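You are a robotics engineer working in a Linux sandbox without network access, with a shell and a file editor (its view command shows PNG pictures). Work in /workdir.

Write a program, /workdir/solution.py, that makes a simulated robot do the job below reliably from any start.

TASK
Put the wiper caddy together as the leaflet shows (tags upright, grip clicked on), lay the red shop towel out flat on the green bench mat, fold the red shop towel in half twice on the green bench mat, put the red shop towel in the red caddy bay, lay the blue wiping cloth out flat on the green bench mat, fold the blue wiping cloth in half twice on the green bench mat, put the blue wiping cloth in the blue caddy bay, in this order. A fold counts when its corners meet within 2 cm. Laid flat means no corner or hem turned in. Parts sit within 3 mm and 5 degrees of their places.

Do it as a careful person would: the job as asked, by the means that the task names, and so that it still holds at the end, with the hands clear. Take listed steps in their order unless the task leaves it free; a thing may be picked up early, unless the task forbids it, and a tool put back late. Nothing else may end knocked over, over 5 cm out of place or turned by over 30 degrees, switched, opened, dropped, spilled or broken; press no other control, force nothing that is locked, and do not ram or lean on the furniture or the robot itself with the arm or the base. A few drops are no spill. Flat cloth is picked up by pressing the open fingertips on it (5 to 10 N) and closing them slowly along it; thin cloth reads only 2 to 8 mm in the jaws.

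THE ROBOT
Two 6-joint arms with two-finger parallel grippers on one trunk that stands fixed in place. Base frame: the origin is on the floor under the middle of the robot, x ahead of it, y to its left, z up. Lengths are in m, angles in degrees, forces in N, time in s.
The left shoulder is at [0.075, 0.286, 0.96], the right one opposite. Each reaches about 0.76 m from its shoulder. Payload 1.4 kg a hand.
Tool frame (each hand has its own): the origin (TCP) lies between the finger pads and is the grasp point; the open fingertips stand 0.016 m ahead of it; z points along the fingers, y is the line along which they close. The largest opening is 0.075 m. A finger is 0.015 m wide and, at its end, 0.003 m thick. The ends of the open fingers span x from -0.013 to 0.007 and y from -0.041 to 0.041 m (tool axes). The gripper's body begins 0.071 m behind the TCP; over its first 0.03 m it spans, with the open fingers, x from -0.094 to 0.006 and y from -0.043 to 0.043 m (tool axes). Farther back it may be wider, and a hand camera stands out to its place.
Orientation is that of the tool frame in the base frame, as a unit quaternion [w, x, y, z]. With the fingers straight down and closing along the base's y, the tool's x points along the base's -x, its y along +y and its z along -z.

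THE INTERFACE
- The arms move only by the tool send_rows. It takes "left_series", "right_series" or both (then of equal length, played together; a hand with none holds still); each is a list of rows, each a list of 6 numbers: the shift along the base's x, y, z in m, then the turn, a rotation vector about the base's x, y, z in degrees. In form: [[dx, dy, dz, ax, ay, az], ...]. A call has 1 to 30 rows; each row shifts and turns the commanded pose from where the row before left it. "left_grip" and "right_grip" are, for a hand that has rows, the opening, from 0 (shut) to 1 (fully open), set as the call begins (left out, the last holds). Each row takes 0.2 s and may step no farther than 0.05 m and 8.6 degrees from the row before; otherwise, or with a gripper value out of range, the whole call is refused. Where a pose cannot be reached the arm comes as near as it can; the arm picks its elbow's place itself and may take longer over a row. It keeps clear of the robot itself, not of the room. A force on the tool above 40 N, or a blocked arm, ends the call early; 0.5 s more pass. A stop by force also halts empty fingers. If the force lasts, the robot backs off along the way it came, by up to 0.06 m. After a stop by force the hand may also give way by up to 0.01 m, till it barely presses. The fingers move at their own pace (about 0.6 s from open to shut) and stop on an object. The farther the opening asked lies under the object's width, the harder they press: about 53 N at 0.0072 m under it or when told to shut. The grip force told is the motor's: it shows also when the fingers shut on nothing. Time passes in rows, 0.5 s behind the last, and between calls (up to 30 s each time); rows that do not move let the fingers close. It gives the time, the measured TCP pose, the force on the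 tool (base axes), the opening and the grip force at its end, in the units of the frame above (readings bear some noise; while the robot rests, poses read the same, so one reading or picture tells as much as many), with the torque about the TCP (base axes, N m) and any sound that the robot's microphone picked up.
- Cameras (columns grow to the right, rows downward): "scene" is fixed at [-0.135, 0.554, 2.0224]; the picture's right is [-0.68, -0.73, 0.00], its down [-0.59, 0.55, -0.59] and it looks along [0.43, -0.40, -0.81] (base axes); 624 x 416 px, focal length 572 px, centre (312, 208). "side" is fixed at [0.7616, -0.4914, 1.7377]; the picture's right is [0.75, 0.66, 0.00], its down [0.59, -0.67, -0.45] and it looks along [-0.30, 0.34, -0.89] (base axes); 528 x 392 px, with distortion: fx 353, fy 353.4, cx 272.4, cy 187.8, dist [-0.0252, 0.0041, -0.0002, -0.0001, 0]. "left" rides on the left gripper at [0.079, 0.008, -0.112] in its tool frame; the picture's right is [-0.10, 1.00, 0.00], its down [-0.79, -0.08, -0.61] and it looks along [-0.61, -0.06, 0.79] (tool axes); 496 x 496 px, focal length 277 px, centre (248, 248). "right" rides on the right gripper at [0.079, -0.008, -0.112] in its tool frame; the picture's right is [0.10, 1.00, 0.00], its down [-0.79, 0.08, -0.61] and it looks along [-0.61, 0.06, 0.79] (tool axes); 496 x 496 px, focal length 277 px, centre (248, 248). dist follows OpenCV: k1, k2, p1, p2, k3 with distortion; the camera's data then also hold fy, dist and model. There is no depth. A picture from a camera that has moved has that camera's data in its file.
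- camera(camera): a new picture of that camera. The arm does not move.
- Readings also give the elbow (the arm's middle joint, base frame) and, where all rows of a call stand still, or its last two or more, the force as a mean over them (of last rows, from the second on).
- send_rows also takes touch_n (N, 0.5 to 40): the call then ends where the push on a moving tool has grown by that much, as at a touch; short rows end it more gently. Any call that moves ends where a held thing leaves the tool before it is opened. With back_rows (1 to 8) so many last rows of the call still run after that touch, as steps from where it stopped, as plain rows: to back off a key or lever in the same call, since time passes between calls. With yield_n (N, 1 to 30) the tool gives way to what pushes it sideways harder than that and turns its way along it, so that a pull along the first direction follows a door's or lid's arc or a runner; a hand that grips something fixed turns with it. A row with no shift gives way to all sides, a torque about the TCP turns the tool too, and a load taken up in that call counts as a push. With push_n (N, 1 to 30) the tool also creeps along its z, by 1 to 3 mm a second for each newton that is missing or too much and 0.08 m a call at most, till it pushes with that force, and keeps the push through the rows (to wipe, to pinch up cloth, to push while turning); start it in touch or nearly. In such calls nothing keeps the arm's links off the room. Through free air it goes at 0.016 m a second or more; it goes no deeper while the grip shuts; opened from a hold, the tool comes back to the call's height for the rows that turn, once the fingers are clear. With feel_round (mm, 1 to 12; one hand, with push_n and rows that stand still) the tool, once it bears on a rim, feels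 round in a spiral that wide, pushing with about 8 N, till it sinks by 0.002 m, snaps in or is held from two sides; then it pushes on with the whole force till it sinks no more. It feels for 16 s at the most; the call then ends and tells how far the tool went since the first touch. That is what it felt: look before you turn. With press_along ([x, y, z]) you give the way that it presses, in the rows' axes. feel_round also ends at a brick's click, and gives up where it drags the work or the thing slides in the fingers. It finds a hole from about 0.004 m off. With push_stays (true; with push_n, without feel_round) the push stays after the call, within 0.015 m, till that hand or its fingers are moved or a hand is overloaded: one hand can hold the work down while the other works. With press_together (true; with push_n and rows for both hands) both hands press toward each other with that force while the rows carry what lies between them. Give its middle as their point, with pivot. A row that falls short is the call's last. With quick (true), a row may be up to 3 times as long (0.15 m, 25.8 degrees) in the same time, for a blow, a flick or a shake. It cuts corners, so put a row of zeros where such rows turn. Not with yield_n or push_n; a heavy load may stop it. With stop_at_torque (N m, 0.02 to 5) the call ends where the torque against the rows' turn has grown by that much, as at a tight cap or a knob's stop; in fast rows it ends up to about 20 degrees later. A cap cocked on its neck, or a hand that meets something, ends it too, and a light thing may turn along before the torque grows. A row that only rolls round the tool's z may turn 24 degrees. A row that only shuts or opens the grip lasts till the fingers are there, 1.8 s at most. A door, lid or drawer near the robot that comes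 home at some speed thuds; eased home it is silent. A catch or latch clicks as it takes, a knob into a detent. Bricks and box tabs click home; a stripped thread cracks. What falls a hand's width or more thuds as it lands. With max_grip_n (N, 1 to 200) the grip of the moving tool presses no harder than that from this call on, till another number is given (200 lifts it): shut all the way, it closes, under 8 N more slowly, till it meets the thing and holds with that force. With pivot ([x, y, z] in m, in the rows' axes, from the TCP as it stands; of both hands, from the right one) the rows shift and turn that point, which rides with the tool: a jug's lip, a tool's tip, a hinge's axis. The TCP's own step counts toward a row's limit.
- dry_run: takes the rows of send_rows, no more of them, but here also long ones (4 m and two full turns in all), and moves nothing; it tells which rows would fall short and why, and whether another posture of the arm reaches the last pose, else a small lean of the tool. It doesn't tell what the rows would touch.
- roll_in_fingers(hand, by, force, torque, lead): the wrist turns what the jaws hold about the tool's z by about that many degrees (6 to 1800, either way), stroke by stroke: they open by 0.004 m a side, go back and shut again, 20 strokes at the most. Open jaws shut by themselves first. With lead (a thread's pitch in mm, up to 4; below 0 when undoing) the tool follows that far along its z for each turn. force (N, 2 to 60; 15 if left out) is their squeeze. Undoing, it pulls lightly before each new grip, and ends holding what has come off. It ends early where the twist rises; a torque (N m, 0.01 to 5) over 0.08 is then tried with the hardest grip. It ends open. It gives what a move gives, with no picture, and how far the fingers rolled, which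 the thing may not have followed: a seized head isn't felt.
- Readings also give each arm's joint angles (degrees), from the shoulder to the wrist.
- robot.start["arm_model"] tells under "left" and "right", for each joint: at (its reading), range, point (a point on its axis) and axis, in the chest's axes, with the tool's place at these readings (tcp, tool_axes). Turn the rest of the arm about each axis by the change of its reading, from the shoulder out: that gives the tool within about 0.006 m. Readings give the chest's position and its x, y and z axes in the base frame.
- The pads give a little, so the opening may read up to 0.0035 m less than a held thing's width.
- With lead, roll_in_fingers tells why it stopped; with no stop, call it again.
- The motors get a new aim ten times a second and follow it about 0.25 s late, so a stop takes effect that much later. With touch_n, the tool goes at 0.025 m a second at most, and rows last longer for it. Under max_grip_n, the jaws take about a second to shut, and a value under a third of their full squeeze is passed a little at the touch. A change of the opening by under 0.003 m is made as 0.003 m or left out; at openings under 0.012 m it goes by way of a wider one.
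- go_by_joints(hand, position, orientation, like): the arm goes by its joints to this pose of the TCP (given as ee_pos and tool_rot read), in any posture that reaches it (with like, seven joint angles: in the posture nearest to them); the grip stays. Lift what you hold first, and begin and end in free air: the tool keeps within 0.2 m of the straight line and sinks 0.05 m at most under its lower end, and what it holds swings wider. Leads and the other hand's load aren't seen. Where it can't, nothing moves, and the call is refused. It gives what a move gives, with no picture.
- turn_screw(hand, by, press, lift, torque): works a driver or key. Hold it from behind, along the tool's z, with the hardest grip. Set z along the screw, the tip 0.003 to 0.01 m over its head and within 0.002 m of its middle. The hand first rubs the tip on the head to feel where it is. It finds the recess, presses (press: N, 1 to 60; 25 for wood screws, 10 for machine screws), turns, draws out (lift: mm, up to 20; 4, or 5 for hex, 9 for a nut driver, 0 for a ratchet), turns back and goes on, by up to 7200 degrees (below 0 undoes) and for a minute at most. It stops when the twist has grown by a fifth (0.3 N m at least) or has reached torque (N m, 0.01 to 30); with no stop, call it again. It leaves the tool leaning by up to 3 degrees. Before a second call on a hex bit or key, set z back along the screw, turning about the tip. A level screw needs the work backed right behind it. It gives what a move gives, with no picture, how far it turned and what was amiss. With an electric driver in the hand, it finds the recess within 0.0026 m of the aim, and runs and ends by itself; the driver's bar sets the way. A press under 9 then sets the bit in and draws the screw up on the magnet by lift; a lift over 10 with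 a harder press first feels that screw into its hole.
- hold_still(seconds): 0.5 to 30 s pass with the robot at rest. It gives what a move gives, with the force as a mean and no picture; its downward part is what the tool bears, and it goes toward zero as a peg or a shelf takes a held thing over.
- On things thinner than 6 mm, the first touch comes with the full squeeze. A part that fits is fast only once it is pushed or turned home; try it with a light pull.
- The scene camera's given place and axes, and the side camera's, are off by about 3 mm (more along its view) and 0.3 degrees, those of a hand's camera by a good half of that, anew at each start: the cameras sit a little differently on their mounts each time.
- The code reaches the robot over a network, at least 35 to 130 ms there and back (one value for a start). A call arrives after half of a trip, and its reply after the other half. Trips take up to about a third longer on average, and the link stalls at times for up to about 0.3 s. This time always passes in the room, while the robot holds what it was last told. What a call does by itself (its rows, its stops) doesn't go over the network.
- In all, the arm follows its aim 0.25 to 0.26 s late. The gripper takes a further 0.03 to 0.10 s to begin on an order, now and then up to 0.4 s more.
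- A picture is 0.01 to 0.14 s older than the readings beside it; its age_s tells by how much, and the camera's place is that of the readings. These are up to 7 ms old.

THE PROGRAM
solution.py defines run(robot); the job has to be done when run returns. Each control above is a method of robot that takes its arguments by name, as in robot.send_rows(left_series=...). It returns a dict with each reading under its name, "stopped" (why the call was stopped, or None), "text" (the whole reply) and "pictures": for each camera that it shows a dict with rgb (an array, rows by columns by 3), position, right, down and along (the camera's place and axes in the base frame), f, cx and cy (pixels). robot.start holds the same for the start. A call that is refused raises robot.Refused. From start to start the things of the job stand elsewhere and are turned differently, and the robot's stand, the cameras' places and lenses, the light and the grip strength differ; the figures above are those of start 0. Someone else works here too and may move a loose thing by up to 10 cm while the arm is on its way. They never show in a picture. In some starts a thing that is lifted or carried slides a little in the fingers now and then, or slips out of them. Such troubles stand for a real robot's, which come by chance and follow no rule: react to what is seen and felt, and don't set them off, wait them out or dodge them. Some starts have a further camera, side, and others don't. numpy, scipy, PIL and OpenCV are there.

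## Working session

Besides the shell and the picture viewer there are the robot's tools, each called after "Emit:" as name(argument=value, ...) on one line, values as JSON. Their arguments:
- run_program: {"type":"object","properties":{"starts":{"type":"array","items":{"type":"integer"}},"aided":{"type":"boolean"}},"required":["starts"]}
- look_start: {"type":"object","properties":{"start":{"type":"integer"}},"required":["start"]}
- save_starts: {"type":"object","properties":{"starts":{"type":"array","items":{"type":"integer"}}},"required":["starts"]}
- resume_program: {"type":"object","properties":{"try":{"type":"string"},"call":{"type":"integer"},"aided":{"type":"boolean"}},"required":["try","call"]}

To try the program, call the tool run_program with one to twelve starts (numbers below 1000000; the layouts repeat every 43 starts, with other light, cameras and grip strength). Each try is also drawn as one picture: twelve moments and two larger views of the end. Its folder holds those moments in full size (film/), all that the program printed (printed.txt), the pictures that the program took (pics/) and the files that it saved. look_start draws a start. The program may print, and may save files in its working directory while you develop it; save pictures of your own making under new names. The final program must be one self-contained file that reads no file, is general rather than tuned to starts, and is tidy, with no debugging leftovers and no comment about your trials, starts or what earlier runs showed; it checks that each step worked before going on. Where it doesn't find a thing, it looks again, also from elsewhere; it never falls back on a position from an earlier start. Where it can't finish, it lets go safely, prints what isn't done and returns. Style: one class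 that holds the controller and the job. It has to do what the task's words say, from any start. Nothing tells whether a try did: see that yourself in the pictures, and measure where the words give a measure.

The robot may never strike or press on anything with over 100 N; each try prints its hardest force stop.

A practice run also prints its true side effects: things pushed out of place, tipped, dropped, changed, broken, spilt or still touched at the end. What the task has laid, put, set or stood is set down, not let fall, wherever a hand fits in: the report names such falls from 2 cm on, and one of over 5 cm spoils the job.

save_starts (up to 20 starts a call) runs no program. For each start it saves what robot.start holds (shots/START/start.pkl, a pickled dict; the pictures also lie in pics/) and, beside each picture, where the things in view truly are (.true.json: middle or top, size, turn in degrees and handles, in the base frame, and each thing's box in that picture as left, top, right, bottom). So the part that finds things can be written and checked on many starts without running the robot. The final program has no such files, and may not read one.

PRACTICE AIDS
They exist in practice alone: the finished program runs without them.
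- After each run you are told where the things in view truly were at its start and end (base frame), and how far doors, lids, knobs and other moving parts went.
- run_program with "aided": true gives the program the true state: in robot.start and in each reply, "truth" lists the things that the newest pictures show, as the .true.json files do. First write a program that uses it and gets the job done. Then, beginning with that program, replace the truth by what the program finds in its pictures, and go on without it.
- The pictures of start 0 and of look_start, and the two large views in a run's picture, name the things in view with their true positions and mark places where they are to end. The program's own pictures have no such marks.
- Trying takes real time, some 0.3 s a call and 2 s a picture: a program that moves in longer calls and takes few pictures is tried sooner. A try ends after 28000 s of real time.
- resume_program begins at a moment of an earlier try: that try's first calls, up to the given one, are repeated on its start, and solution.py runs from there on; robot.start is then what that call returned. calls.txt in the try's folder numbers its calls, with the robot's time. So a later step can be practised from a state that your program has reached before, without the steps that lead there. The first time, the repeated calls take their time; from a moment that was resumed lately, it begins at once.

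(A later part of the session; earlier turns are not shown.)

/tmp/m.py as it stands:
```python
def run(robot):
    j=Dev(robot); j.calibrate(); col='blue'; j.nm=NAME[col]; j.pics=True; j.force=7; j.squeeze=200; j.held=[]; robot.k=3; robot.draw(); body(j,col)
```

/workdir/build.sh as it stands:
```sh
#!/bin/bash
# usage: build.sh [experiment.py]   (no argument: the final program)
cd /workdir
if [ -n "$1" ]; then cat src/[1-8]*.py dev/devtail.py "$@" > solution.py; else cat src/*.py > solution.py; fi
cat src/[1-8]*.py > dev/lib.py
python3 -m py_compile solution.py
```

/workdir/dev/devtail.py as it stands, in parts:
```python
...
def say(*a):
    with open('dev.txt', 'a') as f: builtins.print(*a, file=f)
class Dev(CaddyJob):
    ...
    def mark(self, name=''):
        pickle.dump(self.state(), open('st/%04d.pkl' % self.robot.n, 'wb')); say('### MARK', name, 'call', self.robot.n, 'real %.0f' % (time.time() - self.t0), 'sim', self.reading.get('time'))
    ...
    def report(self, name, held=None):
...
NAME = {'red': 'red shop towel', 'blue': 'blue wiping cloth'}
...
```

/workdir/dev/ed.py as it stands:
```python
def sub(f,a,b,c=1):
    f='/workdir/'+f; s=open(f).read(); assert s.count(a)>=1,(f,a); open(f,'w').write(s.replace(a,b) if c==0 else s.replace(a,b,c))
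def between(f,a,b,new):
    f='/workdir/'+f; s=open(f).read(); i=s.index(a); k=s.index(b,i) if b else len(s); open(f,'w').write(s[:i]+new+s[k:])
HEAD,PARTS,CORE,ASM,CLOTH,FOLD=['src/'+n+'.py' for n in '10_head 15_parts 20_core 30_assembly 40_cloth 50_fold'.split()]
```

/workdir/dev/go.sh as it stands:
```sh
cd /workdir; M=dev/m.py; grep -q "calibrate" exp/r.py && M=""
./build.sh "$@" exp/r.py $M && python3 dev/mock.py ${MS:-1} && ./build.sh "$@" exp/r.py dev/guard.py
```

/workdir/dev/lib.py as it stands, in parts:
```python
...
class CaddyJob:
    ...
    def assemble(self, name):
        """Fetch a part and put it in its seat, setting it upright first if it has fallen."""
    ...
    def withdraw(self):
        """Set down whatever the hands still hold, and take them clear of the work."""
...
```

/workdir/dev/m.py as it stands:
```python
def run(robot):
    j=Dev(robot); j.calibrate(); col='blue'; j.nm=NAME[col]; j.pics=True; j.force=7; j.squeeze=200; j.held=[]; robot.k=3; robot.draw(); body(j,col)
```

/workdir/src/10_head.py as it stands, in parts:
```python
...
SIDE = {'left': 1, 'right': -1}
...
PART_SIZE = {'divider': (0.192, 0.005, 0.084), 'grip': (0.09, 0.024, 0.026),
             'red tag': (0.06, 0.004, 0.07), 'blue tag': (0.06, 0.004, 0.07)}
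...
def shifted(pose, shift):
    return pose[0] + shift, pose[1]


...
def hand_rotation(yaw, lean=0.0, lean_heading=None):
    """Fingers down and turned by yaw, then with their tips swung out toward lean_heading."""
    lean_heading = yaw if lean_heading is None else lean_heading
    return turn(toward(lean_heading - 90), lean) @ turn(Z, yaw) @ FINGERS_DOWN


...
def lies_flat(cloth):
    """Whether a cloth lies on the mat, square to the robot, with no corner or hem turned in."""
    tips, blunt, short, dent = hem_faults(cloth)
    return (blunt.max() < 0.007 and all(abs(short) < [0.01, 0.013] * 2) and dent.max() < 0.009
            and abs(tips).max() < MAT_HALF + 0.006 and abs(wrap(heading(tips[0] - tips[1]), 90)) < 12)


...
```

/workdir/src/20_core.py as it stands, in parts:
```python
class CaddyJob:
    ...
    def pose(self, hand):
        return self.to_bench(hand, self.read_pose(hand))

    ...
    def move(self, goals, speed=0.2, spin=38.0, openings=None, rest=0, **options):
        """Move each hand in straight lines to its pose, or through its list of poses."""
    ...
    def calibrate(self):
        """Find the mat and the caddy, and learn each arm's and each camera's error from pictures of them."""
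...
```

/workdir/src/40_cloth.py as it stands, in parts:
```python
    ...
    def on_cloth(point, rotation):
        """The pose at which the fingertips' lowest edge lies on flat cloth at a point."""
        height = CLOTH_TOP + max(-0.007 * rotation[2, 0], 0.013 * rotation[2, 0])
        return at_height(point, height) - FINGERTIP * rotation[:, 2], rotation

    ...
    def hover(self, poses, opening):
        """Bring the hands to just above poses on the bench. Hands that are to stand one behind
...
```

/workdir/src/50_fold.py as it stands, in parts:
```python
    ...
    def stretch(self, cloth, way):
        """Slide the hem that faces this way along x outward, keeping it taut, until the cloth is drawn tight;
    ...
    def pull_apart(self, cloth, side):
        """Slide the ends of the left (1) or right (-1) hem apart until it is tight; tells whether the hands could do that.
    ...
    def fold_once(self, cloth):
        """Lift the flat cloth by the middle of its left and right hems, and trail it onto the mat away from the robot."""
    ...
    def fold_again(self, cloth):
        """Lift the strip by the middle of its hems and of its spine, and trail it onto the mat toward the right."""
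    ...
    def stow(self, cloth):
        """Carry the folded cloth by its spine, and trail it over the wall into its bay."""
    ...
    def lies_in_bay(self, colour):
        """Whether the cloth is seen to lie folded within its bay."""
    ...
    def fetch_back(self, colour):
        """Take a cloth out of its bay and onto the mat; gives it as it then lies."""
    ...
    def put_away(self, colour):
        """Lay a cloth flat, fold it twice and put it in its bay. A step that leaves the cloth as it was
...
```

```bash
cd /workdir; cat > /tmp/e.py <<'E'
from ed import *
between(CLOTH,"        stops = [(0, max(0.1,","    def holds_cloth","""        stops = dict.fromkeys(poses, [max(0.1, min(self.pose(hand)[0][2] for hand in poses) - 0.18) * Z])
        if len(poses) == 2 and poses['left'][0][1] - poses['right'][0][1] < 0.12:
            stops = {hand: [0.045 * Z + SIDE[hand] * max(0, 0.06 - SIDE[hand] * pose[0][1]) * Y, 0.035 * Z] for hand, pose in poses.items()}
        return self.move({hand: [shifted(pose, stop) for stop in stops[hand] + [0.014 * Z]] for hand, pose in poses.items()},
                         openings=dict.fromkeys(poses, opening), max_grip_n=200)

""")
E
cd dev; PYTHONPATH=.:$PYTHONPATH python3 /tmp/e.py; cd ..; sed -n '/def hover/,/def press/p' src/40_cloth.py; cat dev/f2.py; python3 dev/f2.py 055 top,bay | cut -c1-260
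```

```text
    def hover(self, poses, opening):
        """Bring the hands to just above poses on the bench. Hands that are to stand one behind
        the other come in low from their own sides, so that the arms do not cross."""
        stops = dict.fromkeys(poses, [max(0.1, min(self.pose(hand)[0][2] for hand in poses) - 0.18) * Z])
        if len(poses) == 2 and poses['left'][0][1] - poses['right'][0][1] < 0.12:
            stops = {hand: [0.045 * Z + SIDE[hand] * max(0, 0.06 - SIDE[hand] * pose[0][1]) * Y, 0.035 * Z] for hand, pose in poses.items()}
        return self.move({hand: [shifted(pose, stop) for stop in stops[hand] + [0.014 * Z]] for hand, pose in poses.items()},
                         openings=dict.fromkeys(poses, opening), max_grip_n=200)

    def holds_cloth(self, hands):
        return all(0.0008 < self.opening(hand) < 0.025 for hand in hands)

    def press(self, poses, force):
import sys,glob,re,numpy as np
for d in sorted(glob.glob('/workdir/runs/%s_start*'%sys.argv[1]),key=lambda d:int(d.split('start')[1])):
    o=[];on=False
    for l in open(d+'/dev.txt'):
        w=l.split()
        if l.startswith('VAR'): var=l[4:-1]
        if l.startswith('ACT'): on='fold' in l or 'stow' in l; o+=['\n  '+w[1]]*on
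        elif not on: continue
        elif l.startswith('PINCH probe'): o.append('%s:%s'%(w[2],w[3]))
        elif l.startswith('TOP') and float(w[3])<0.045: o.append(l[l.index('[['):l.index(' t=')].replace(' ',''))
        elif l.startswith('PINCHH'): o.append('H%.1f/%d'%(float(w[1])*1000,l.split('[')[1].count('1')))
        elif l.startswith('PINCHS'): o.append('S%.1f'%(float(w[1])*1000))
        elif l.startswith('HANG') and w[1] in sys.argv[2].split(','): o.append(w[1]+l[l.index('[['):l.index(']]')].replace(' ','').replace('],[',' ').replace('[[','(')+')')
    if o: print(d.split('start')[1],var,' '.join(o))
258 0.046 
  fold1 [[135,275,132,271],[3,4,3,1],4] top(-96,-118,3 -80,155,3 -82,158,6 -99,-119,4) 
  fold2 22.1:3.0 22.3:16.0 4.3:17.0 8.5:17.0 H3.1/0 [[133,244,131,265],[7,0,1,4],5] top(-106,-102,3 -94,138,3 -96,141,6 -107,-101,5) 
  fold1 [[138,272,129,275],[0,9,3,1],7] top(-82,-120,10 -78,148,11 -83,154,18 -93,-122,6) 
  fold2 25.5:5.5 27.0:13.0 5.2:15.5 H0.0/9 [[138,272,136,275],[1,7,4,3],6] top(-88,-119,3 -79,150,11 -84,155,17 -96,-117,3) 
  fold2 25.6:0.0 16.4:21.0 H4.5/0 S2.8 [[132,143,134,126],[6,6,8,1],6] top(-79,150,6 -83,143,16 -77,144,14 -76,135,3) 
  stow bay(-121,-232,8 -119,-239,20 -123,-242,19 -124,-243,5)
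259 0.046 
  fold1 [[139,283,141,271],[3,5,14,3],11] top(-80,-130,3 -97,-115,3 -77,158,8 -79,144,8) 
  fold2 21.7:0.0 16.8:13.5 7.7:13.5 H0.0/9 [[135,280,138,270],[2,6,13,2],10] top(-80,-128,3 -97,-109,3 -78,153,10 -79,142,9) 
  fold2 27.2:6.0 27.1:16.0 4.1:15.5 8.8:15.0 H3.9/0 S1.6 [[148,152,131,108],[4,7,16,4],10] top(-98,147,5 -90,135,3 -87,142,12 -93,144,12)
260 0.036 
  fold1 
  fold1 [[136,283,135,270],[1,7,13,3],9] top(-76,-131,3 -88,-123,3 -94,152,12 -95,146,5) 
  fold2 22.8:0.0 14.2:6.0 24.6:13.5 7.7:12.5 H4.0/0 S2.2 [[142,142,140,123],[5,4,8,8],5] top(-67,153,3 -67,132,3 -86,150,11 -82,154,6) 
  stow bay(-98,-210,5 -109,-222,7 -133,-231,13 -111,-211,14)
261 0.036 
  fold1 [[143,285,122,269],[4,5,7,3],5] top(-89,-129,5 -91,142,5 -96,152,4 -92,-119,7) 
  fold2 23.4:0.0 20.7:23.5 H3.2/0 [[135,247,129,261],[6,4,1,6],8] top(-110,-107,9 -96,128,6 -107,134,4 -101,-107,7) 
  fold1 [[138,276,136,275],[1,5,5,3],3] top(-93,-122,10 -98,148,5 -96,154,6 -95,-122,8) 
  fold2 22.8:9.0 28.2:16.5 10.2:15.0 H3.7/0 S1.9 [[141,144,139,135],[5,3,8,7],6] top(-85,147,3 -94,132,9 -98,149,10 -91,151,3) 
  stow bay(77,-225,5 81,-231,11 74,-218,14 74,-216,5)
266 0.046 
  fold1 [[135,278,139,273],[1,5,4,2],4] top(-48,-124,5 -49,-122,3 -39,155,6 -41,152,6) 
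  fold2 26.2:7.0 26.3:13.0 6.0:13.5 H3.8/0 S3.2 [[137,136,142,132],[8,2,5,4],6] top(-37,147,3 -40,151,5 -46,151,8 -49,146,8) 
  stow bay(-117,-230,5 -114,-223,8 -119,-224,13 -125,-231,9) 
  fold1 [[136,278,136,269],[1,5,5,1],7] top(-46,-125,4 -46,-123,7 -42,149,5 -40,152,5) 
  fold2 24.5:0.0 17.4:14.5 8.8:15.0 H3.5/0 [[133,245,135,267],[5,0,2,5],9] top(-58,-104,5 -58,-104,7 -51,137,4 -52,136,3) 
  fold1 [[136,277,136,273],[1,4,6,1],6] top(-45,-126,6 -42,-123,8 -48,152,5 -50,150,4) 
  fold2 24.3:0.0 19.3:18.5 6.0:21.5 H3.5/0 [[137,244,133,267],[4,1,2,4],10] top(-57,-107,6 -53,-107,8 -62,135,4 -61,132,3)
274 0.046 
  fold1 [[137,273,137,276],[2,3,4,2],3] top(-117,149,7 -121,148,3 -118,-126,4 -117,-127,5) 
  fold2 22.1:0.0 18.7:18.0 11.9:18.5 H0.0/9 [[135,272,136,276],[2,4,3,1],2] top(-115,144,6 -120,147,3 -118,-125,3 -116,-122,5) 
  fold2 14.4:18.5 H0.0/9 [[135,272,137,275],[1,3,4,0],4] top(-119,138,7 -120,147,3 -118,-125,4 -120,-114,5) 
  fold1 [[137,276,137,276],[0,3,4,2],3] top(-121,150,7 -123,147,7 -117,-128,3 -114,-121,5) 
  fold2 23.4:0.0 18.5:22.5 H4.1/0 S3.1 [[139,135,139,128],[2,2,4,1],4] top(-113,146,9 -115,149,6 -109,148,3 -88,130,4) 
  stow bay(-115,-233,16 -117,-227,10 -114,-230,5 -101,-246,6)
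275 0.046 
  fold1 [[137,277,136,274],[1,4,3,2],4] top(-97,159,3 -97,-118,3 -96,-120,4 -97,157,5) 
  fold2 23.6:0.0 20.1:13.0 6.9:12.0 H3.2/0 [[135,245,133,267],[7,1,1,7],8] top(-108,143,3 -110,-99,3 -110,-100,4 -108,143,5) 
  fold1 [[138,275,138,276],[4,1,4,2],3] top(-98,158,6 -96,-118,3 -93,-120,6 -97,155,7) 
  fold2 23.6:0.0 21.7:17.0 5.1:17.0 H4.5/0 S2.0 [[141,142,133,133],[3,3,7,2],5] top(-100,151,9 -95,152,5 -86,145,3 -92,145,10) 
  stow bay(72,-224,12 74,-224,8 76,-232,5 76,-230,12) 
  fold1 [[137,275,137,274],[1,4,4,2],3] top(-97,155,4 -95,156,3 -96,-121,3 -95,-121,14) 
  fold2 22.9:0.0 21.6:16.0 5.1:16.0 H3.0/0 [[133,241,132,271],[7,1,2,6],8] top(-108,134,3 -106,136,3 -108,-100,3 -103,-104,11)
276 0.036 
  fold1 
  fold1 
  fold1 
  fold1 [[137,280,136,275],[1,3,3,2],3] top(-87,-126,6 -89,-122,5 -94,156,5 -93,150,9) 
  fold2 22.8:0.0 17.4:15.5 7.2:14.5 H0.0/3 [[135,263,133,275],[2,1,1,5],8] top(-92,-116,5 -96,-110,5 -98,148,5 -94,143,10) 
  fold2 13.1:13.0 6.2:0.0 21.8:14.5 7.0:0.0 18.7:12.5 8.4:0.0 14.8:13.0 6.8:15.5 H3.5/5 [[134,224,130,269],[8,1,1,15],15] top(-106,-89,4 -106,-83,3 -110,130,7 -107,115,12) 
  fold1 
  fold1 [[139,274,139,274],[3,5,3,2],4] top(-89,-123,8 -88,-120,6 -87,154,5 -88,154,14) 
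  fold2 21.6:0.0 18.6:14.5 7.4:12.5 H0.0/2 [[140,257,140,276],[6,3,2,7],7] top(-98,-114,8 -95,-109,6 -91,149,5 -95,144,9) 
  fold2 23.8:0.0 19.9:16.5 4.7:17.5 9.4:17.5 H6.4/7 [[137,248,137,275],[9,0,0,10],10] top(-102,-95,8 -95,-108,6 -97,139,5 -103,118,9)
277 0.036 
  fold1 [[132,275,137,274],[2,4,5,2],4] top(-88,152,6 -101,-122,3 -100,-123,5 -84,153,9) 
  fold2 20.5:3.5 27.1:13.0 6.3:12.5 H5.2/0 S2.2 [[138,133,141,125],[4,4,5,11],8] top(-88,151,8 -80,153,3 -83,147,3 -84,148,9) 
  stow bay(83,-227,12 94,-227,6 73,-231,5 85,-230,14) 
  fold1 [[137,275,136,272],[1,4,8,2],5] top(-101,-122,17 -100,-122,13 -96,151,3 -96,152,5) 
  fold2 25.9:5.5 27.1:11.5 3.8:10.0 32.6:9.5 30.4:15.0 3.7:13.5 9.9:13.5 H5.4/0 S4.2 [[133,137,138,130],[2,3,6,2],4] top(-94,146,3 -97,150,5 -99,150,9 -99,147,11) 
  stow bay(-121,-230,8 -117,-223,5 -118,-223,14 -118,-227,15)
279 0.046 
  fold1 [[135,282,135,276],[1,4,5,1],6] top(-88,-127,3 -93,148,3 -95,154,9 -88,-117,18) 
  fold2 22.5:8.0 28.6:10.0 29.7:12.0 7.8:11.5 H3.5/0 [[133,245,134,272],[6,1,1,5],6] top(-101,-108,3 -101,135,3 -106,134,9 -96,-103,15) 
  fold1 [[139,278,135,275],[2,4,3,1],6] top(-93,-126,5 -95,151,3 -96,152,8 -89,-119,17) 
  fold2 23.4:0.0 18.8:18.5 8.4:16.5 H3.1/0 [[137,245,132,267],[5,1,1,4],8] top(-104,-108,5 -104,136,3 -108,135,6 -97,-104,14) 
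  fold1 [[140,275,137,276],[1,3,3,2],3] top(-90,-126,3 -97,149,3 -97,150,5 -87,-123,15) 
  fold2 22.5:0.0 16.6:15.0 11.2:16.0 H3.1/0 [[133,228,136,269],[10,1,1,9],10] top(-108,-98,3 -107,125,3 -107,125,5 -102,-88,13)
283 0.046 
  fold1 [[137,276,134,274],[3,10,4,0],7] top(-46,-130,3 -46,-129,5 -66,144,19 -45,139,15) 
  fold2 21.8:0.0 18.5:20.0 8.1:20.5 H8.0/0 S6.1 [[150,143,137,141],[11,11,4,3],10] top(-32,148,4 -46,119,3 -61,136,5 -34,137,13) 
  stow bay(87,-213,12 81,-224,5 74,-221,15 98,-230,21) 
  fold1 [[138,279,137,265],[6,12,5,1],8] top(-46,-124,7 -49,-121,3 -49,154,9 -59,147,8) 
  fold2 21.4:0.0 18.6:18.5 8.1:24.0 H2.3/6 [[139,259,137,270],[9,14,5,7],12] top(-63,-109,6 -51,-117,3 -52,150,10 -73,131,6) 
  fold2 21.3:0.0 18.8:9.5 26.8:11.5 7.8:12.5 H4.6/0 [[131,226,138,260],[11,3,0,13],9] top(-72,-87,6 -65,-97,3 -66,128,11 -74,113,6)
285 0.036 
  fold1 [[138,278,140,272],[0,6,5,3],4] top(-93,155,3 -93,-123,6 -94,-122,11 -89,143,10) 
  fold2 20.4:3.0 23.5:16.5 5.7:16.0 H4.0/0 S3.6 [[134,135,140,130],[13,4,5,5],9] top(-92,148,3 -85,149,3 -74,145,3 -87,137,13) 
  stow bay(76,-216,7 77,-216,6 81,-221,5 79,-231,18) 
  fold1 [[136,277,140,272],[4,4,3,3],3] top(-95,-121,4 -97,-123,5 -96,155,3 -76,155,3) 
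  fold2 17.9:0.0 17.3:12.0 5.3:13.0 H2.5/8 [[138,265,138,271],[8,11,2,9],11] top(-97,-117,4 -101,-108,4 -104,137,4 -76,155,3) 
  fold2 20.6:0.0 19.3:14.5 4.5:15.0 8.4:15.0 H4.0/0 S2.2 [[160,162,136,117],[15,15,8,1],12] top(-77,143,3 -81,127,5 -103,125,3 -91,143,3)
```

```bash
cd /workdir; ls -d runs/050* | tr '\n' ' '; sed -n '/^class Late/,$p' runs/050_start196/solution.py; cat dev/guard.py
```

```text
runs/050_start196 runs/050_start197 runs/050_start198 runs/050_start199 runs/050_start200 runs/050_start201 runs/050_start202 runs/050_start203 runs/050_start215 runs/050_start219 runs/050_start223 runs/050_start226 class Late(BaseException): pass
def run(robot):
    j=Dev(robot); j.calibrate(); j.mark('cal'); mock='mock' in os.getcwd()
    s=int(os.getcwd().split('start')[-1]); j.random=np.random.default_rng(s)
    j.taut=(0.0,0.006)[s%2]; say('VAR',j.taut)
    survey=j.survey
    def timed(c):
        r=survey(c)
        if j.reading['time']>1200 and not j.pics and not (r and lies_flat(r)) or j.reading['time']>1380: raise Late
        return r
    Dev.survey=lambda self,c: timed(c)
    for n in PART_SIZE:
        try: j.assemble(n); say('DONE',n,j.reading['time']); j.report(n)
        except RuntimeError as e:
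            say('ERR',e); j.mark('err'); j.withdraw(); break
    j.mark('assembled')
    try:
        for col in ('red','blue')[mock:]:
            j.nm=NAME[col]; say('ACT',col); j.put_away(col); say('DONE',col,j.reading['time'])
    except (Late,RuntimeError) as e:
        say('END',repr(e))
    if mock:
        cloth=survey(col); j.stretch(cloth,1); j.pull_apart(cloth); j.fold_once(cloth); j.fold_again(cloth); j.stow(cloth); j.lies_in_bay(col); Dev.survey=lambda self,c: survey(c); j.fetch_back(col)
        for n in ('grip','divider'):
            P=shifted(resting(n,turn(Z,130)@turn(X,PART_ROLLS[n][0])),np.array([0.1,-0.05,0.002])); j.parts[n]=P; j.slide_clear(n)
            h=j.take_fallen('right',n); j.reading['right_opening']=0.03; j.set_on_mat(n,h,PART_ROLLS[n][0])
            o=CaddyJob.opening; Dev.opening=lambda self,h: 0.06 if h=='left' else PART_SIZE[n][1]
            h=j.hand_over(n); n=='grip' or j.take_anew(n,h); Dev.opening=o; j.parts={}
    j.withdraw()

_run = run
def run(robot):
    try: _run(robot)
    except Exception:
        say('CRASH', traceback.format_exc())
        if 'mock' in os.getcwd(): raise

_run = run
def run(robot):
    try: _run(robot)
    except Exception:
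        say('CRASH', traceback.format_exc())
        if 'mock' in os.getcwd(): raise
```

```bash
cd /workdir; cat > exp/r.py <<'E'
class Late(BaseException): pass
def run(robot):
    j=Dev(robot); j.calibrate(); j.mark('cal'); mock='mock' in os.getcwd()
    s=int(os.getcwd().split('start')[-1]); j.random=np.random.default_rng(s)
    j.slack=0.003; say('VAR',j.slack)
    survey=j.survey
    def timed(c):
        r=survey(c)
        if j.reading['time']>1150 and not j.pics and not (r and lies_flat(r)) or j.reading['time']>1300: raise Late
        return r
    Dev.survey=lambda self,c: timed(c)
    for n in PART_SIZE:
        try: j.assemble(n); say('DONE',n,j.reading['time']); j.report(n)
        except RuntimeError as e:
            say('ERR',e); j.mark('err'); j.withdraw(); break
    j.mark('assembled')
    try:
        for col in ('red','blue')[mock:]:
            j.nm=NAME[col]; say('ACT',col); j.put_away(col); say('DONE',col,j.reading['time'])
    except (Late,RuntimeError) as e:
        say('END',repr(e))
    if mock:
        cloth=survey(col); j.stretch(cloth,1); j.pull_apart(cloth,1); j.fold_once(cloth); j.fold_again(cloth); j.stow(cloth); j.lies_in_bay(col); Dev.survey=lambda self,c: survey(c); j.fetch_back(col)
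        j.hover({'left':j.on_cloth((0.1,-0.1),hand_rotation(-40)),'right':j.on_cloth((-0.1,-0.1),hand_rotation(0))},0.03)
    j.withdraw()
E
cp exp/r.py exp/batch056.py; bash dev/go.sh 2>&1 | tail -5
```

```text
ok sim 1290 real 394
```

Emit:
run_program(starts=[305,307,308,310,311,312,313,314,315,321,323,324], aided=true)

```text
start 305: the program ran to its end; ended at 1166 s after 660 calls; force stops 0; side effects: none; picture: runs/056_start305/film.png
truly, at the start (base frame, m): divider middle [0.35, -0.518, 0.788], turned 1.0 degrees; red tag middle [0.502, -0.506, 0.781], turned 6.0 degrees; blue tag middle [0.597, -0.519, 0.781], turned -7.0 degrees; carry grip middle [0.625, -0.025, 0.753], turned 124.0 degrees; red shop towel middle [0.358, 0.209, 0.755], its own corners [[0.416, 0.229, 0.741], [0.441, 0.164, 0.759], [0.264, 0.228, 0.741], [0.338, 0.296, 0.742]], 28% lying open; green bench mat top [0.425, -0.05, 0.742], turned -90.0 degrees; red caddy bay top [0.368, -0.355, 0.744], turned -90.0 degrees; blue wiping cloth middle [0.582, 0.223, 0.757], its own corners [[0.513, 0.215, 0.741], [0.555, 0.123, 0.744], [0.568, 0.148, 0.761], [0.57, 0.327, 0.741]], 23% lying open; blue caddy bay top [0.562, -0.355, 0.744], turned -90.0 degrees; divider stand middle [0.35, -0.518, 0.753], turned 1.0 degrees; wiper caddy middle [0.465, -0.351, 0.765], turned -90.0 degrees; first tag stand middle [0.502, -0.506, 0.753], turned 6.0 degrees; second tag stand middle [0.597, -0.519, 0.753], turned -7.0 degrees
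truly, at the end (base frame, m): divider middle [0.465, -0.356, 0.786], turned -90.0 degrees; red tag middle [0.365, -0.252, 0.779], turned 0.0 degrees; blue tag middle [0.565, -0.253, 0.779], turned 0.0 degrees; carry grip middle [0.465, -0.356, 0.827], turned -90.0 degrees; red shop towel middle [0.37, -0.054, 0.748], its own corners [[0.257, 0.072, 0.741], [0.495, 0.083, 0.747], [0.491, -0.178, 0.753], [0.265, -0.172, 0.743]], 82% lying open; green bench mat top [0.425, -0.05, 0.742], turned -90.0 degrees; red caddy bay top [0.368, -0.355, 0.744], turned -90.0 degrees; blue wiping cloth middle [0.582, 0.223, 0.757], its own corners [[0.511, 0.215, 0.741], [0.557, 0.122, 0.741], [0.57, 0.148, 0.758], [0.57, 0.327, 0.741]], 23% lying open; blue caddy bay top [0.562, -0.355, 0.744], turned -90.0 degrees; divider stand middle [0.35, -0.516, 0.753], turned 1.0 degrees; wiper caddy middle [0.465, -0.351, 0.765], turned -90.0 degrees; first tag stand middle [0.502, -0.504, 0.753], turned 7.0 degrees; orange lead middle [0.48, 0.725, 0.743]; second tag stand middle [0.597, -0.517, 0.753], turned -7.0 degrees

start 307: the program ran to its end; ended at 895 s after 569 calls; force stops 1, the hardest at 40 N; side effects: none; picture: runs/056_start307/film.png
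truly, at the start (base frame, m): divider middle [0.359, -0.489, 0.788], turned -19.0 degrees; red tag middle [0.507, -0.488, 0.781], turned 7.0 degrees; blue tag middle [0.613, -0.479, 0.781], turned -22.0 degrees; carry grip middle [0.608, -0.112, 0.753], turned -93.0 degrees; red shop towel middle [0.386, 0.341, 0.758], its own corners [[0.439, 0.359, 0.741], [0.454, 0.284, 0.741], [0.297, 0.369, 0.741], [0.367, 0.411, 0.742]], 24% lying open; green bench mat top [0.425, 0.0, 0.742], turned -90.0 degrees; red caddy bay top [0.368, -0.305, 0.744], turned -90.0 degrees; blue wiping cloth middle [0.605, 0.383, 0.76], its own corners [[0.539, 0.364, 0.741], [0.589, 0.285, 0.746], [0.627, 0.32, 0.795], [0.579, 0.502, 0.741]], 25% lying open; blue caddy bay top [0.562, -0.305, 0.744], turned -90.0 degrees; divider stand middle [0.359, -0.489, 0.753], turned -19.0 degrees; first tag stand middle [0.507, -0.488, 0.753], turned 7.0 degrees; wiper caddy middle [0.465, -0.301, 0.765], turned -90.0 degrees; second tag stand middle [0.613, -0.479, 0.753], turned -22.0 degrees
truly, at the end (base frame, m): divider middle [0.464, -0.305, 0.786], turned 90.0 degrees; red tag middle [0.365, -0.202, 0.779], turned 0.0 degrees; blue tag middle [0.565, -0.203, 0.779], turned 0.0 degrees; carry grip middle [0.464, -0.305, 0.827], turned 90.0 degrees; red shop towel middle [0.368, -0.285, 0.749], its own corners [[0.302, -0.215, 0.755], [0.314, -0.219, 0.755], [0.302, -0.222, 0.745], [0.314, -0.214, 0.745]], 25% lying open; green bench mat top [0.425, 0.0, 0.742], turned -90.0 degrees; red caddy bay top [0.368, -0.305, 0.744], turned -90.0 degrees; blue wiping cloth middle [0.577, -0.294, 0.752], its own corners [[0.513, -0.222, 0.745], [0.527, -0.232, 0.745], [0.523, -0.225, 0.754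], [0.518, -0.224, 0.756]], 25% lying open; blue caddy bay top [0.562, -0.305, 0.744], turned -90.0 degrees; divider stand middle [0.359, -0.488, 0.753], turned -19.0 degrees; wiper caddy middle [0.465, -0.301, 0.765], turned -90.0 degrees; first tag stand middle [0.506, -0.487, 0.753], turned 8.0 degrees; second tag stand middle [0.613, -0.48, 0.753], turned -22.0 degrees

start 308: the program ran to its end; ended at 1268 s after 738 calls; force stops 0; side effects: none; picture: runs/056_start308/film.png
truly, at the start (base frame, m): divider middle [0.351, -0.49, 0.788], turned 21.0 degrees; red tag middle [0.528, -0.46, 0.781], turned 5.0 degrees; blue tag middle [0.703, -0.456, 0.781], turned 9.0 degrees; carry grip middle [0.621, -0.136, 0.753], turned 57.0 degrees; red shop towel middle [0.363, 0.343, 0.758], its own corners [[0.408, 0.37, 0.741], [0.451, 0.326, 0.757], [0.299, 0.359, 0.741], [0.326, 0.429, 0.741]], 27% lying open; green bench mat top [0.425, 0.0, 0.742], turned -90.0 degrees; red caddy bay top [0.368, -0.305, 0.744], turned -90.0 degrees; blue wiping cloth middle [0.582, 0.264, 0.755], its own corners [[0.496, 0.277, 0.741], [0.548, 0.169, 0.744], [0.567, 0.173, 0.761], [0.603, 0.39, 0.741]], 26% lying open; blue caddy bay top [0.562, -0.305, 0.744], turned -90.0 degrees; divider stand middle [0.351, -0.49, 0.753], turned 21.0 degrees; wiper caddy middle [0.465, -0.301, 0.765], turned -90.0 degrees; first tag stand middle [0.528, -0.46, 0.753], turned 5.0 degrees
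truly, at the end (base frame, m): divider middle [0.464, -0.305, 0.786], turned 90.0 degrees; red tag middle [0.365, -0.202, 0.779], turned 0.0 degrees; blue tag middle [0.565, -0.203, 0.779], turned 0.0 degrees; carry grip middle [0.464, -0.305, 0.827], turned 90.0 degrees; red shop towel middle [0.371, -0.286, 0.749], its own corners [[0.314, -0.215, 0.754], [0.314, -0.214, 0.748], [0.304, -0.224, 0.745], [0.313, -0.217, 0.755]], 26% lying open; green bench mat top [0.425, 0.0, 0.742], turned -90.0 degrees; red caddy bay top [0.368, -0.305, 0.744], turned -90.0 degrees; blue wiping cloth middle [0.533, -0.001, 0.748], its own corners [[0.45, 0.131, 0.743], [0.472, -0.138, 0.743], [0.496, -0.131, 0.748], [0.496, 0.135, 0.749]], 46% lying open; blue caddy bay top [0.562, -0.305, 0.744], turned -90.0 degrees; divider stand middle [0.349, -0.487, 0.753], turned 21.0 degrees; wiper caddy middle [0.465, -0.301, 0.765], turned -90.0 degrees; first tag stand middle [0.528, -0.458, 0.753], turned 5.0 degrees

start 310: the program ran to its end; ended at 1170 s after 682 calls; force stops 0; side effects: none; picture: runs/056_start310/film.png
truly, at the start (base frame, m): divider middle [0.353, -0.455, 0.788], turned 7.0 degrees; red tag middle [0.507, -0.448, 0.781], turned 0.0 degrees; blue tag middle [0.71, -0.387, 0.781], turned -7.0 degrees; carry grip middle [0.61, -0.111, 0.754], turned 2.0 degrees; red shop towel middle [0.329, 0.327, 0.757], its own corners [[0.377, 0.343, 0.741], [0.405, 0.262, 0.745], [0.245, 0.348, 0.741], [0.301, 0.407, 0.746]], 25% lying open; green bench mat top [0.425, 0.0, 0.742], turned -90.0 degrees; red caddy bay top [0.368, -0.305, 0.744], turned -90.0 degrees; blue wiping cloth middle [0.581, 0.342, 0.757], its own corners [[0.519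, 0.285, 0.741], [0.587, 0.246, 0.747], [0.606, 0.244, 0.766], [0.535, 0.442, 0.741]], 24% lying open; blue caddy bay top [0.562, -0.305, 0.744], turned -90.0 degrees; divider stand middle [0.353, -0.455, 0.753], turned 7.0 degrees; first tag stand middle [0.507, -0.448, 0.753], turned 0.0 degrees; wiper caddy middle [0.465, -0.301, 0.765], turned -90.0 degrees
truly, at the end (base frame, m): divider middle [0.465, -0.305, 0.786], turned -90.0 degrees; red tag middle [0.365, -0.202, 0.779], turned 0.0 degrees; blue tag middle [0.564, -0.203, 0.779], turned 0.0 degrees; carry grip middle [0.465, -0.305, 0.827], turned -90.0 degrees; red shop towel middle [0.463, 0.015, 0.746], its own corners [[0.569, 0.148, 0.746], [0.354, 0.149, 0.759], [0.334, -0.117, 0.747], [0.55, -0.124, 0.754]], 82% lying open; green bench mat top [0.425, 0.0, 0.742], turned -90.0 degrees; red caddy bay top [0.368, -0.305, 0.744], turned -90.0 degrees; blue wiping cloth middle [0.581, 0.342, 0.757], its own corners [[0.519, 0.285, 0.741], [0.587, 0.246, 0.747], [0.606, 0.244, 0.766], [0.535, 0.442, 0.741]], 24% lying open; blue caddy bay top [0.562, -0.305, 0.744], turned -90.0 degrees; divider stand middle [0.352, -0.453, 0.753], turned 8.0 degrees; wiper caddy middle [0.465, -0.301, 0.765], turned -90.0 degrees; first tag stand middle [0.507, -0.448, 0.753], turned 0.0 degrees

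start 311: the program ran to its end; ended at 1157 s after 654 calls; force stops 0; side effects: none; picture: runs/056_start311/film.png
truly, at the start (base frame, m): divider middle [0.369, -0.473, 0.788], turned -4.0 degrees; red tag middle [0.521, -0.483, 0.781], turned 10.0 degrees; blue tag middle [0.651, -0.459, 0.781], turned -20.0 degrees; carry grip middle [0.608, -0.005, 0.754], turned -132.0 degrees; red shop towel middle [0.348, 0.296, 0.758], its own corners [[0.376, 0.31, 0.741], [0.43, 0.244, 0.752], [0.238, 0.279, 0.741], [0.312, 0.377, 0.748]], 25% lying open; green bench mat top [0.425, 0.0, 0.742], turned -90.0 degrees; red caddy bay top [0.368, -0.305, 0.744], turned -90.0 degrees; blue wiping cloth middle [0.585, 0.351, 0.76], its own corners [[0.514, 0.356, 0.741], [0.52, 0.27, 0.749], [0.584, 0.261, 0.741], [0.601, 0.458, 0.741]], 23% lying open; blue caddy bay top [0.562, -0.305, 0.744], turned -90.0 degrees; divider stand middle [0.369, -0.473, 0.753], turned -4.0 degrees; wiper caddy middle [0.465, -0.301, 0.765], turned -90.0 degrees; first tag stand middle [0.521, -0.483, 0.753], turned 10.0 degrees
truly, at the end (base frame, m): divider middle [0.465, -0.306, 0.786], turned -90.0 degrees; red tag middle [0.365, -0.203, 0.779], turned -180.0 degrees; blue tag middle [0.565, -0.203, 0.779], turned 0.0 degrees; carry grip middle [0.465, -0.306, 0.827], turned 90.0 degrees; red shop towel middle [0.401, -0.021, 0.744], its own corners [[0.266, 0.118, 0.743], [0.518, 0.115, 0.744], [0.54, -0.158, 0.743], [0.269, -0.147, 0.748]], 95% lying open; green bench mat top [0.425, 0.0, 0.742], turned -90.0 degrees; red caddy bay top [0.368, -0.305, 0.744], turned -90.0 degrees; blue wiping cloth middle [0.585, 0.351, 0.76], its own corners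 [[0.514, 0.356, 0.741], [0.52, 0.27, 0.749], [0.584, 0.261, 0.741], [0.601, 0.458, 0.741]], 23% lying open; blue caddy bay top [0.562, -0.305, 0.744], turned -90.0 degrees; divider stand middle [0.369, -0.475, 0.753], turned -3.0 degrees; wiper caddy middle [0.465, -0.301, 0.765], turned -90.0 degrees; first tag stand middle [0.521, -0.486, 0.753], turned 11.0 degrees

start 312: the program ran to its end; ended at 1168 s after 654 calls; force stops 0; side effects: none; picture: runs/056_start312/film.png
truly, at the start (base frame, m): divider middle [0.337, -0.658, 0.788], turned -2.0 degrees; red tag middle [0.47, -0.605, 0.781], turned 0.0 degrees; blue tag middle [0.666, -0.546, 0.781], turned 14.0 degrees; carry grip middle [0.558, -0.149, 0.754], turned 38.0 degrees; red shop towel middle [0.29, 0.139, 0.758], its own corners [[0.323, 0.156, 0.741], [0.377, 0.097, 0.752], [0.219, 0.121, 0.741], [0.235, 0.208, 0.741]], 25% lying open; green bench mat top [0.375, -0.15, 0.742], turned -90.0 degrees; red caddy bay top [0.318, -0.455, 0.744], turned -90.0 degrees; blue wiping cloth middle [0.537, 0.19, 0.759], its own corners [[0.464, 0.213, 0.741], [0.496, 0.116, 0.742], [0.506, 0.188, 0.773], [0.559, 0.326, 0.741]], 30% lying open; blue caddy bay top [0.512, -0.455, 0.744], turned -90.0 degrees; divider stand middle [0.337, -0.658, 0.753], turned -2.0 degrees; first tag stand middle [0.47, -0.605, 0.753], turned 0.0 degrees; wiper caddy middle [0.415, -0.451, 0.765], turned -90.0 degrees
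truly, at the end (base frame, m): divider middle [0.415, -0.456, 0.786], turned -90.0 degrees; red tag middle [0.315, -0.352, 0.779], turned 0.0 degrees; blue tag middle [0.514, -0.353, 0.779], turned 0.0 degrees; carry grip middle [0.415, -0.456, 0.827], turned -90.0 degrees; red shop towel middle [0.35, -0.153, 0.756], its own corners [[0.407, -0.087, 0.748], [0.251, -0.055, 0.765], [0.278, -0.254, 0.743], [0.4, -0.232, 0.743]], 37% lying open; green bench mat top [0.375, -0.15, 0.742], turned -90.0 degrees; red caddy bay top [0.318, -0.455, 0.744], turned -90.0 degrees; blue wiping cloth middle [0.537, 0.19, 0.759], its own corners [[0.464, 0.213, 0.741], [0.496, 0.116, 0.742], [0.506, 0.188, 0.773], [0.559, 0.326, 0.741]], 30% lying open; blue caddy bay top [0.512, -0.455, 0.744], turned -90.0 degrees; wiper caddy middle [0.415, -0.451, 0.765], turned -90.0 degrees; divider stand middle [0.337, -0.656, 0.753], turned -2.0 degrees; orange lead middle [0.43, 0.625, 0.743]; first tag stand middle [0.469, -0.604, 0.753], turned 0.0 degrees; orange plug middle [0.562, 0.602, 0.747], turned -90.0 degrees; orange plug middle [0.562, 0.647, 0.747], turned -90.0 degrees

start 313: the program ran to its end; ended at 1165 s after 700 calls; force stops 1, the hardest at 42 N; side effects: none; picture: runs/056_start313/film.png
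truly, at the start (base frame, m): divider middle [0.31, -0.51, 0.788], turned -6.0 degrees; red tag middle [0.479, -0.507, 0.781], turned 5.0 degrees; blue tag middle [0.67, -0.414, 0.781], turned 12.0 degrees; carry grip middle [0.565, -0.155, 0.754], turned 166.0 degrees; red shop towel middle [0.29, 0.32, 0.761], its own corners [[0.331, 0.339, 0.741], [0.385, 0.285, 0.752], [0.196, 0.32, 0.742], [0.237, 0.397, 0.747]], 28% lying open; green bench mat top [0.375, -0.05, 0.742], turned -90.0 degrees; red caddy bay top [0.318, -0.355, 0.744], turned -90.0 degrees; blue wiping cloth middle [0.504, 0.309, 0.76], its own corners [[0.419, 0.313, 0.741], [0.452, 0.236, 0.741], [0.481, 0.221, 0.743], [0.548, 0.42, 0.741]], 22% lying open; blue caddy bay top [0.512, -0.355, 0.744], turned -90.0 degrees; wiper caddy middle [0.415, -0.351, 0.765], turned -90.0 degrees; divider stand middle [0.31, -0.51, 0.753], turned -6.0 degrees; first tag stand middle [0.479, -0.507, 0.753], turned 5.0 degrees
truly, at the end (base frame, m): divider middle [0.415, -0.356, 0.786], turned -90.0 degrees; red tag middle [0.315, -0.253, 0.779], turned 0.0 degrees; blue tag middle [0.515, -0.253, 0.779], turned 0.0 degrees; carry grip middle [0.415, -0.356, 0.827], turned 90.0 degrees; red shop towel middle [0.335, -0.034, 0.748], its own corners [[0.226, 0.098, 0.757], [0.437, 0.103, 0.75], [0.444, -0.171, 0.744], [0.249, -0.143, 0.756]], 76% lying open; green bench mat top [0.375, -0.05, 0.742], turned -90.0 degrees; red caddy bay top [0.318, -0.356, 0.744], turned -90.0 degrees; blue wiping cloth middle [0.504, 0.309, 0.76], its own corners [[0.419, 0.313, 0.741], [0.452, 0.236, 0.741], [0.481, 0.221, 0.743], [0.548, 0.42, 0.741]], 22% lying open; blue caddy bay top [0.512, -0.355, 0.744],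 turned -90.0 degrees; divider stand middle [0.31, -0.509, 0.753], turned -6.0 degrees; wiper caddy middle [0.415, -0.351, 0.765], turned -90.0 degrees; first tag stand middle [0.479, -0.505, 0.753], turned 5.0 degrees

start 314: the program ran to its end; ended at 939 s after 572 calls; force stops 0; side effects: none; picture: runs/056_start314/film.png
truly, at the start (base frame, m): divider middle [0.371, -0.51, 0.788], turned 1.0 degrees; red tag middle [0.523, -0.524, 0.781], turned 0.0 degrees; blue tag middle [0.722, -0.489, 0.781], turned 23.0 degrees; carry grip middle [0.62, -0.061, 0.753], turned 115.0 degrees; red shop towel middle [0.372, 0.242, 0.757], its own corners [[0.409, 0.259, 0.741], [0.454, 0.201, 0.743], [0.275, 0.244, 0.741], [0.325, 0.312, 0.741]], 24% lying open; green bench mat top [0.425, -0.05, 0.742], turned -90.0 degrees; red caddy bay top [0.368, -0.355, 0.744], turned -90.0 degrees; blue wiping cloth middle [0.59, 0.275, 0.763], its own corners [[0.53, 0.265, 0.741], [0.567, 0.183, 0.741], [0.581, 0.192, 0.761], [0.611, 0.396, 0.741]], 22% lying open; blue caddy bay top [0.562, -0.355, 0.744], turned -90.0 degrees; divider stand middle [0.371, -0.51, 0.753], turned 1.0 degrees; wiper caddy middle [0.465, -0.351, 0.765], turned -90.0 degrees; first tag stand middle [0.523, -0.524, 0.753], turned 0.0 degrees
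truly, at the end (base frame, m): divider middle [0.465, -0.355, 0.786], turned -90.0 degrees; red tag middle [0.365, -0.252, 0.779], turned 0.0 degrees; blue tag middle [0.565, -0.252, 0.779], turned 0.0 degrees; carry grip middle [0.465, -0.355, 0.827], turned -90.0 degrees; red shop towel middle [0.369, -0.35, 0.749], its own corners [[0.313, -0.276, 0.752], [0.316, -0.28, 0.753], [0.309, -0.285, 0.745], [0.314, -0.279, 0.749]], 26% lying open; green bench mat top [0.425, -0.05, 0.742], turned -90.0 degrees; red caddy bay top [0.368, -0.355, 0.744], turned -90.0 degrees; blue wiping cloth middle [0.567, -0.349, 0.749], its own corners [[0.511, -0.273, 0.752], [0.51, -0.274, 0.75], [0.501, -0.287, 0.745], [0.52, -0.281, 0.752]], 26% lying open; blue caddy bay top [0.562, -0.355, 0.744], turned -90.0 degrees; divider stand middle [0.37, -0.509, 0.753], turned 2.0 degrees; wiper caddy middle [0.465, -0.351, 0.765], turned -90.0 degrees; first tag stand middle [0.523, -0.525, 0.753], turned 0.0 degrees; orange lead middle [0.48, 0.725, 0.743]

start 315: the program ran to its end; ended at 936 s after 571 calls; force stops 0; side effects: none; picture: runs/056_start315/film.png
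truly, at the start (base frame, m): divider middle [0.361, -0.467, 0.788], turned 13.0 degrees; red tag middle [0.522, -0.456, 0.781], turned 11.0 degrees; blue tag middle [0.618, -0.507, 0.781], turned 32.0 degrees; carry grip middle [0.62, -0.082, 0.753], turned -92.0 degrees; red shop towel middle [0.349, 0.325, 0.758], its own corners [[0.38, 0.355, 0.741], [0.425, 0.322, 0.771], [0.268, 0.285, 0.741], [0.272, 0.383, 0.741]], 28% lying open; green bench mat top [0.425, 0.0, 0.742], turned -90.0 degrees; red caddy bay top [0.368, -0.305, 0.744], turned -90.0 degrees; blue wiping cloth middle [0.629, 0.34, 0.76], its own corners [[0.548, 0.323, 0.741], [0.607, 0.247, 0.743], [0.596, 0.247, 0.754], [0.646, 0.466, 0.741]], 24% lying open; blue caddy bay top [0.562, -0.305, 0.744], turned -90.0 degrees; divider stand middle [0.361, -0.467, 0.753], turned 13.0 degrees; first tag stand middle [0.522, -0.456, 0.753], turned 11.0 degrees; wiper caddy middle [0.465, -0.301, 0.765], turned -90.0 degrees; second tag stand middle [0.618, -0.507, 0.753], turned 32.0 degrees
truly, at the end (base frame, m): divider middle [0.465, -0.304, 0.786], turned 90.0 degrees; red tag middle [0.365, -0.202, 0.779], turned 0.0 degrees; blue tag middle [0.565, -0.202, 0.779], turned 0.0 degrees; carry grip middle [0.465, -0.304, 0.827], turned -90.0 degrees; red shop towel middle [0.368, -0.295, 0.748], its own corners [[0.303, -0.226, 0.754], [0.309, -0.23, 0.745], [0.309, -0.224, 0.749], [0.305, -0.224, 0.752]], 26% lying open; green bench mat top [0.425, 0.0, 0.742], turned -90.0 degrees; red caddy bay top [0.368, -0.305, 0.744], turned -90.0 degrees; blue wiping cloth middle [0.564, -0.284, 0.751], its own corners [[0.502, -0.209, 0.761], [0.514, -0.217, 0.76], [0.499, -0.226, 0.746], [0.498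, -0.234, 0.754]], 26% lying open; blue caddy bay top [0.562, -0.305, 0.744], turned -90.0 degrees; divider stand middle [0.361, -0.466, 0.753], turned 13.0 degrees; wiper caddy middle [0.465, -0.301, 0.765], turned -90.0 degrees; first tag stand middle [0.522, -0.455, 0.753], turned 11.0 degrees; second tag stand middle [0.619, -0.508, 0.753], turned 32.0 degrees

start 321: the program ran to its end; ended at 749 s after 478 calls; force stops 0; side effects: none; picture: runs/056_start321/film.png
truly, at the start (base frame, m): divider middle [0.359, -0.457, 0.788], turned -5.0 degrees; red tag middle [0.522, -0.465, 0.781], turned 6.0 degrees; blue tag middle [0.7, -0.451, 0.781], turned 12.0 degrees; carry grip middle [0.628, -0.065, 0.753], turned -113.0 degrees; red shop towel middle [0.369, 0.265, 0.757], its own corners [[0.426, 0.285, 0.741], [0.463, 0.206, 0.748], [0.266, 0.299, 0.741], [0.375, 0.347, 0.741]], 28% lying open; green bench mat top [0.425, 0.0, 0.742], turned -90.0 degrees; red caddy bay top [0.368, -0.305, 0.744], turned -90.0 degrees; blue wiping cloth middle [0.592, 0.333, 0.759], its own corners [[0.525, 0.293, 0.741], [0.602, 0.241, 0.741], [0.606, 0.233, 0.759], [0.552, 0.44, 0.741]], 23% lying open; blue caddy bay top [0.562, -0.305, 0.744], turned -90.0 degrees; divider stand middle [0.359, -0.457, 0.753], turned -5.0 degrees; first tag stand middle [0.522, -0.465, 0.753], turned 6.0 degrees; wiper caddy middle [0.465, -0.301, 0.765], turned -90.0 degrees
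truly, at the end (base frame, m): divider middle [0.465, -0.305, 0.786], turned 90.0 degrees; red tag middle [0.365, -0.203, 0.779], turned 0.0 degrees; blue tag middle [0.565, -0.203, 0.779], turned 0.0 degrees; carry grip middle [0.465, -0.305, 0.827], turned -90.0 degrees; red shop towel middle [0.372, -0.285, 0.749], its own corners [[0.31, -0.222, 0.745], [0.313, -0.214, 0.746], [0.31, -0.213, 0.751], [0.322, -0.214, 0.752]], 26% lying open; green bench mat top [0.425, 0.0, 0.742], turned -90.0 degrees; red caddy bay top [0.368, -0.305, 0.744], turned -90.0 degrees; blue wiping cloth middle [0.565, -0.296, 0.749], its own corners [[0.506, -0.221, 0.754], [0.517, -0.219, 0.745], [0.499, -0.236, 0.75], [0.508, -0.237, 0.75]], 27% lying open; blue caddy bay top [0.562, -0.305, 0.744], turned -90.0 degrees; divider stand middle [0.359, -0.457, 0.753], turned -5.0 degrees; wiper caddy middle [0.465, -0.301, 0.765], turned -90.0 degrees; first tag stand middle [0.521, -0.464, 0.753], turned 6.0 degrees

start 323: the program ran to its end; ended at 1220 s after 713 calls; force stops 0; side effects: none; picture: runs/056_start323/film.png
truly, at the start (base frame, m): divider middle [0.363, -0.529, 0.788], turned -9.0 degrees; red tag middle [0.525, -0.547, 0.781], turned 6.0 degrees; blue tag middle [0.638, -0.542, 0.781], turned -36.0 degrees; carry grip middle [0.583, -0.148, 0.755], turned 73.0 degrees; red shop towel middle [0.353, 0.245, 0.756], its own corners [[0.402, 0.268, 0.741], [0.449, 0.199, 0.748], [0.276, 0.266, 0.741], [0.313, 0.334, 0.743]], 28% lying open; green bench mat top [0.425, -0.05, 0.742], turned -90.0 degrees; red caddy bay top [0.368, -0.355, 0.744], turned -90.0 degrees; blue wiping cloth middle [0.586, 0.285, 0.758], its own corners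 [[0.508, 0.271, 0.741], [0.557, 0.195, 0.741], [0.564, 0.18, 0.741], [0.6, 0.416, 0.741]], 27% lying open; blue caddy bay top [0.562, -0.355, 0.744], turned -90.0 degrees; divider stand middle [0.363, -0.529, 0.753], turned -9.0 degrees; wiper caddy middle [0.465, -0.351, 0.765], turned -90.0 degrees; first tag stand middle [0.525, -0.547, 0.753], turned 6.0 degrees
truly, at the end (base frame, m): divider middle [0.465, -0.355, 0.786], turned -90.0 degrees; red tag middle [0.365, -0.252, 0.779], turned 0.0 degrees; blue tag middle [0.565, -0.252, 0.779], turned 0.0 degrees; carry grip middle [0.465, -0.355, 0.827], turned -90.0 degrees; red shop towel middle [0.365, -0.342, 0.749], its own corners [[0.314, -0.264, 0.752], [0.312, -0.276, 0.745], [0.301, -0.277, 0.757], [0.309, -0.265, 0.751]], 27% lying open; green bench mat top [0.425, -0.05, 0.742], turned -90.0 degrees; red caddy bay top [0.368, -0.355, 0.744], turned -90.0 degrees; blue wiping cloth middle [0.562, -0.343, 0.75], its own corners [[0.502, -0.26, 0.749], [0.512, -0.264, 0.752], [0.496, -0.297, 0.748], [0.507, -0.284, 0.745]], 28% lying open; blue caddy bay top [0.562, -0.355, 0.744], turned -90.0 degrees; divider stand middle [0.363, -0.528, 0.753], turned -9.0 degrees; wiper caddy middle [0.465, -0.351, 0.765], turned -90.0 degrees; first tag stand middle [0.524, -0.545, 0.753], turned 6.0 degrees; orange lead middle [0.48, 0.725, 0.743]

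start 324: the program ran to its end; ended at 1167 s after 659 calls; force stops 1, the hardest at 40 N; side effects: none; picture: runs/056_start324/film.png
truly, at the start (base frame, m): divider middle [0.362, -0.478, 0.788], turned 16.0 degrees; red tag middle [0.513, -0.473, 0.781], turned 24.0 degrees; blue tag middle [0.663, -0.471, 0.781], turned -16.0 degrees; carry grip middle [0.613, -0.033, 0.754], turned -169.0 degrees; red shop towel middle [0.346, 0.32, 0.757], its own corners [[0.381, 0.359, 0.741], [0.445, 0.304, 0.75], [0.262, 0.306, 0.741], [0.285, 0.383, 0.742]], 27% lying open; green bench mat top [0.425, 0.0, 0.742], turned -90.0 degrees; red caddy bay top [0.368, -0.305, 0.744], turned -90.0 degrees; blue wiping cloth middle [0.575, 0.289, 0.761], its own corners [[0.511, 0.293, 0.741], [0.539, 0.204, 0.759], [0.601, 0.211, 0.741], [0.565, 0.384, 0.741]], 20% lying open; blue caddy bay top [0.562, -0.305, 0.744], turned -90.0 degrees; divider stand middle [0.362, -0.478, 0.753], turned 16.0 degrees; first tag stand middle [0.513, -0.473, 0.753], turned 24.0 degrees; wiper caddy middle [0.465, -0.301, 0.765], turned -90.0 degrees
truly, at the end (base frame, m): divider middle [0.465, -0.307, 0.786], turned -90.0 degrees; red tag middle [0.364, -0.204, 0.779], turned 0.0 degrees; blue tag middle [0.564, -0.203, 0.779], turned 0.0 degrees; carry grip middle [0.465, -0.307, 0.827], turned 90.0 degrees; red shop towel middle [0.373, -0.293, 0.75], its own corners [[0.312, -0.233, 0.745], [0.315, -0.24, 0.762], [0.324, -0.228, 0.766], [0.316, -0.223, 0.757]], 26% lying open; green bench mat top [0.425, 0.0, 0.742], turned -90.0 degrees; red caddy bay top [0.368, -0.307, 0.744], turned -90.0 degrees; blue wiping cloth middle [0.37, 0.028, 0.749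], its own corners [[0.497, -0.092, 0.743], [0.262, -0.09, 0.743], [0.286, 0.104, 0.743], [0.487, 0.13, 0.746]], 70% lying open; blue caddy bay top [0.562, -0.306, 0.744], turned -90.0 degrees; divider stand middle [0.362, -0.477, 0.753], turned 17.0 degrees; wiper caddy middle [0.465, -0.303, 0.765], turned -90.0 degrees; first tag stand middle [0.513, -0.474, 0.753], turned 24.0 degrees
```

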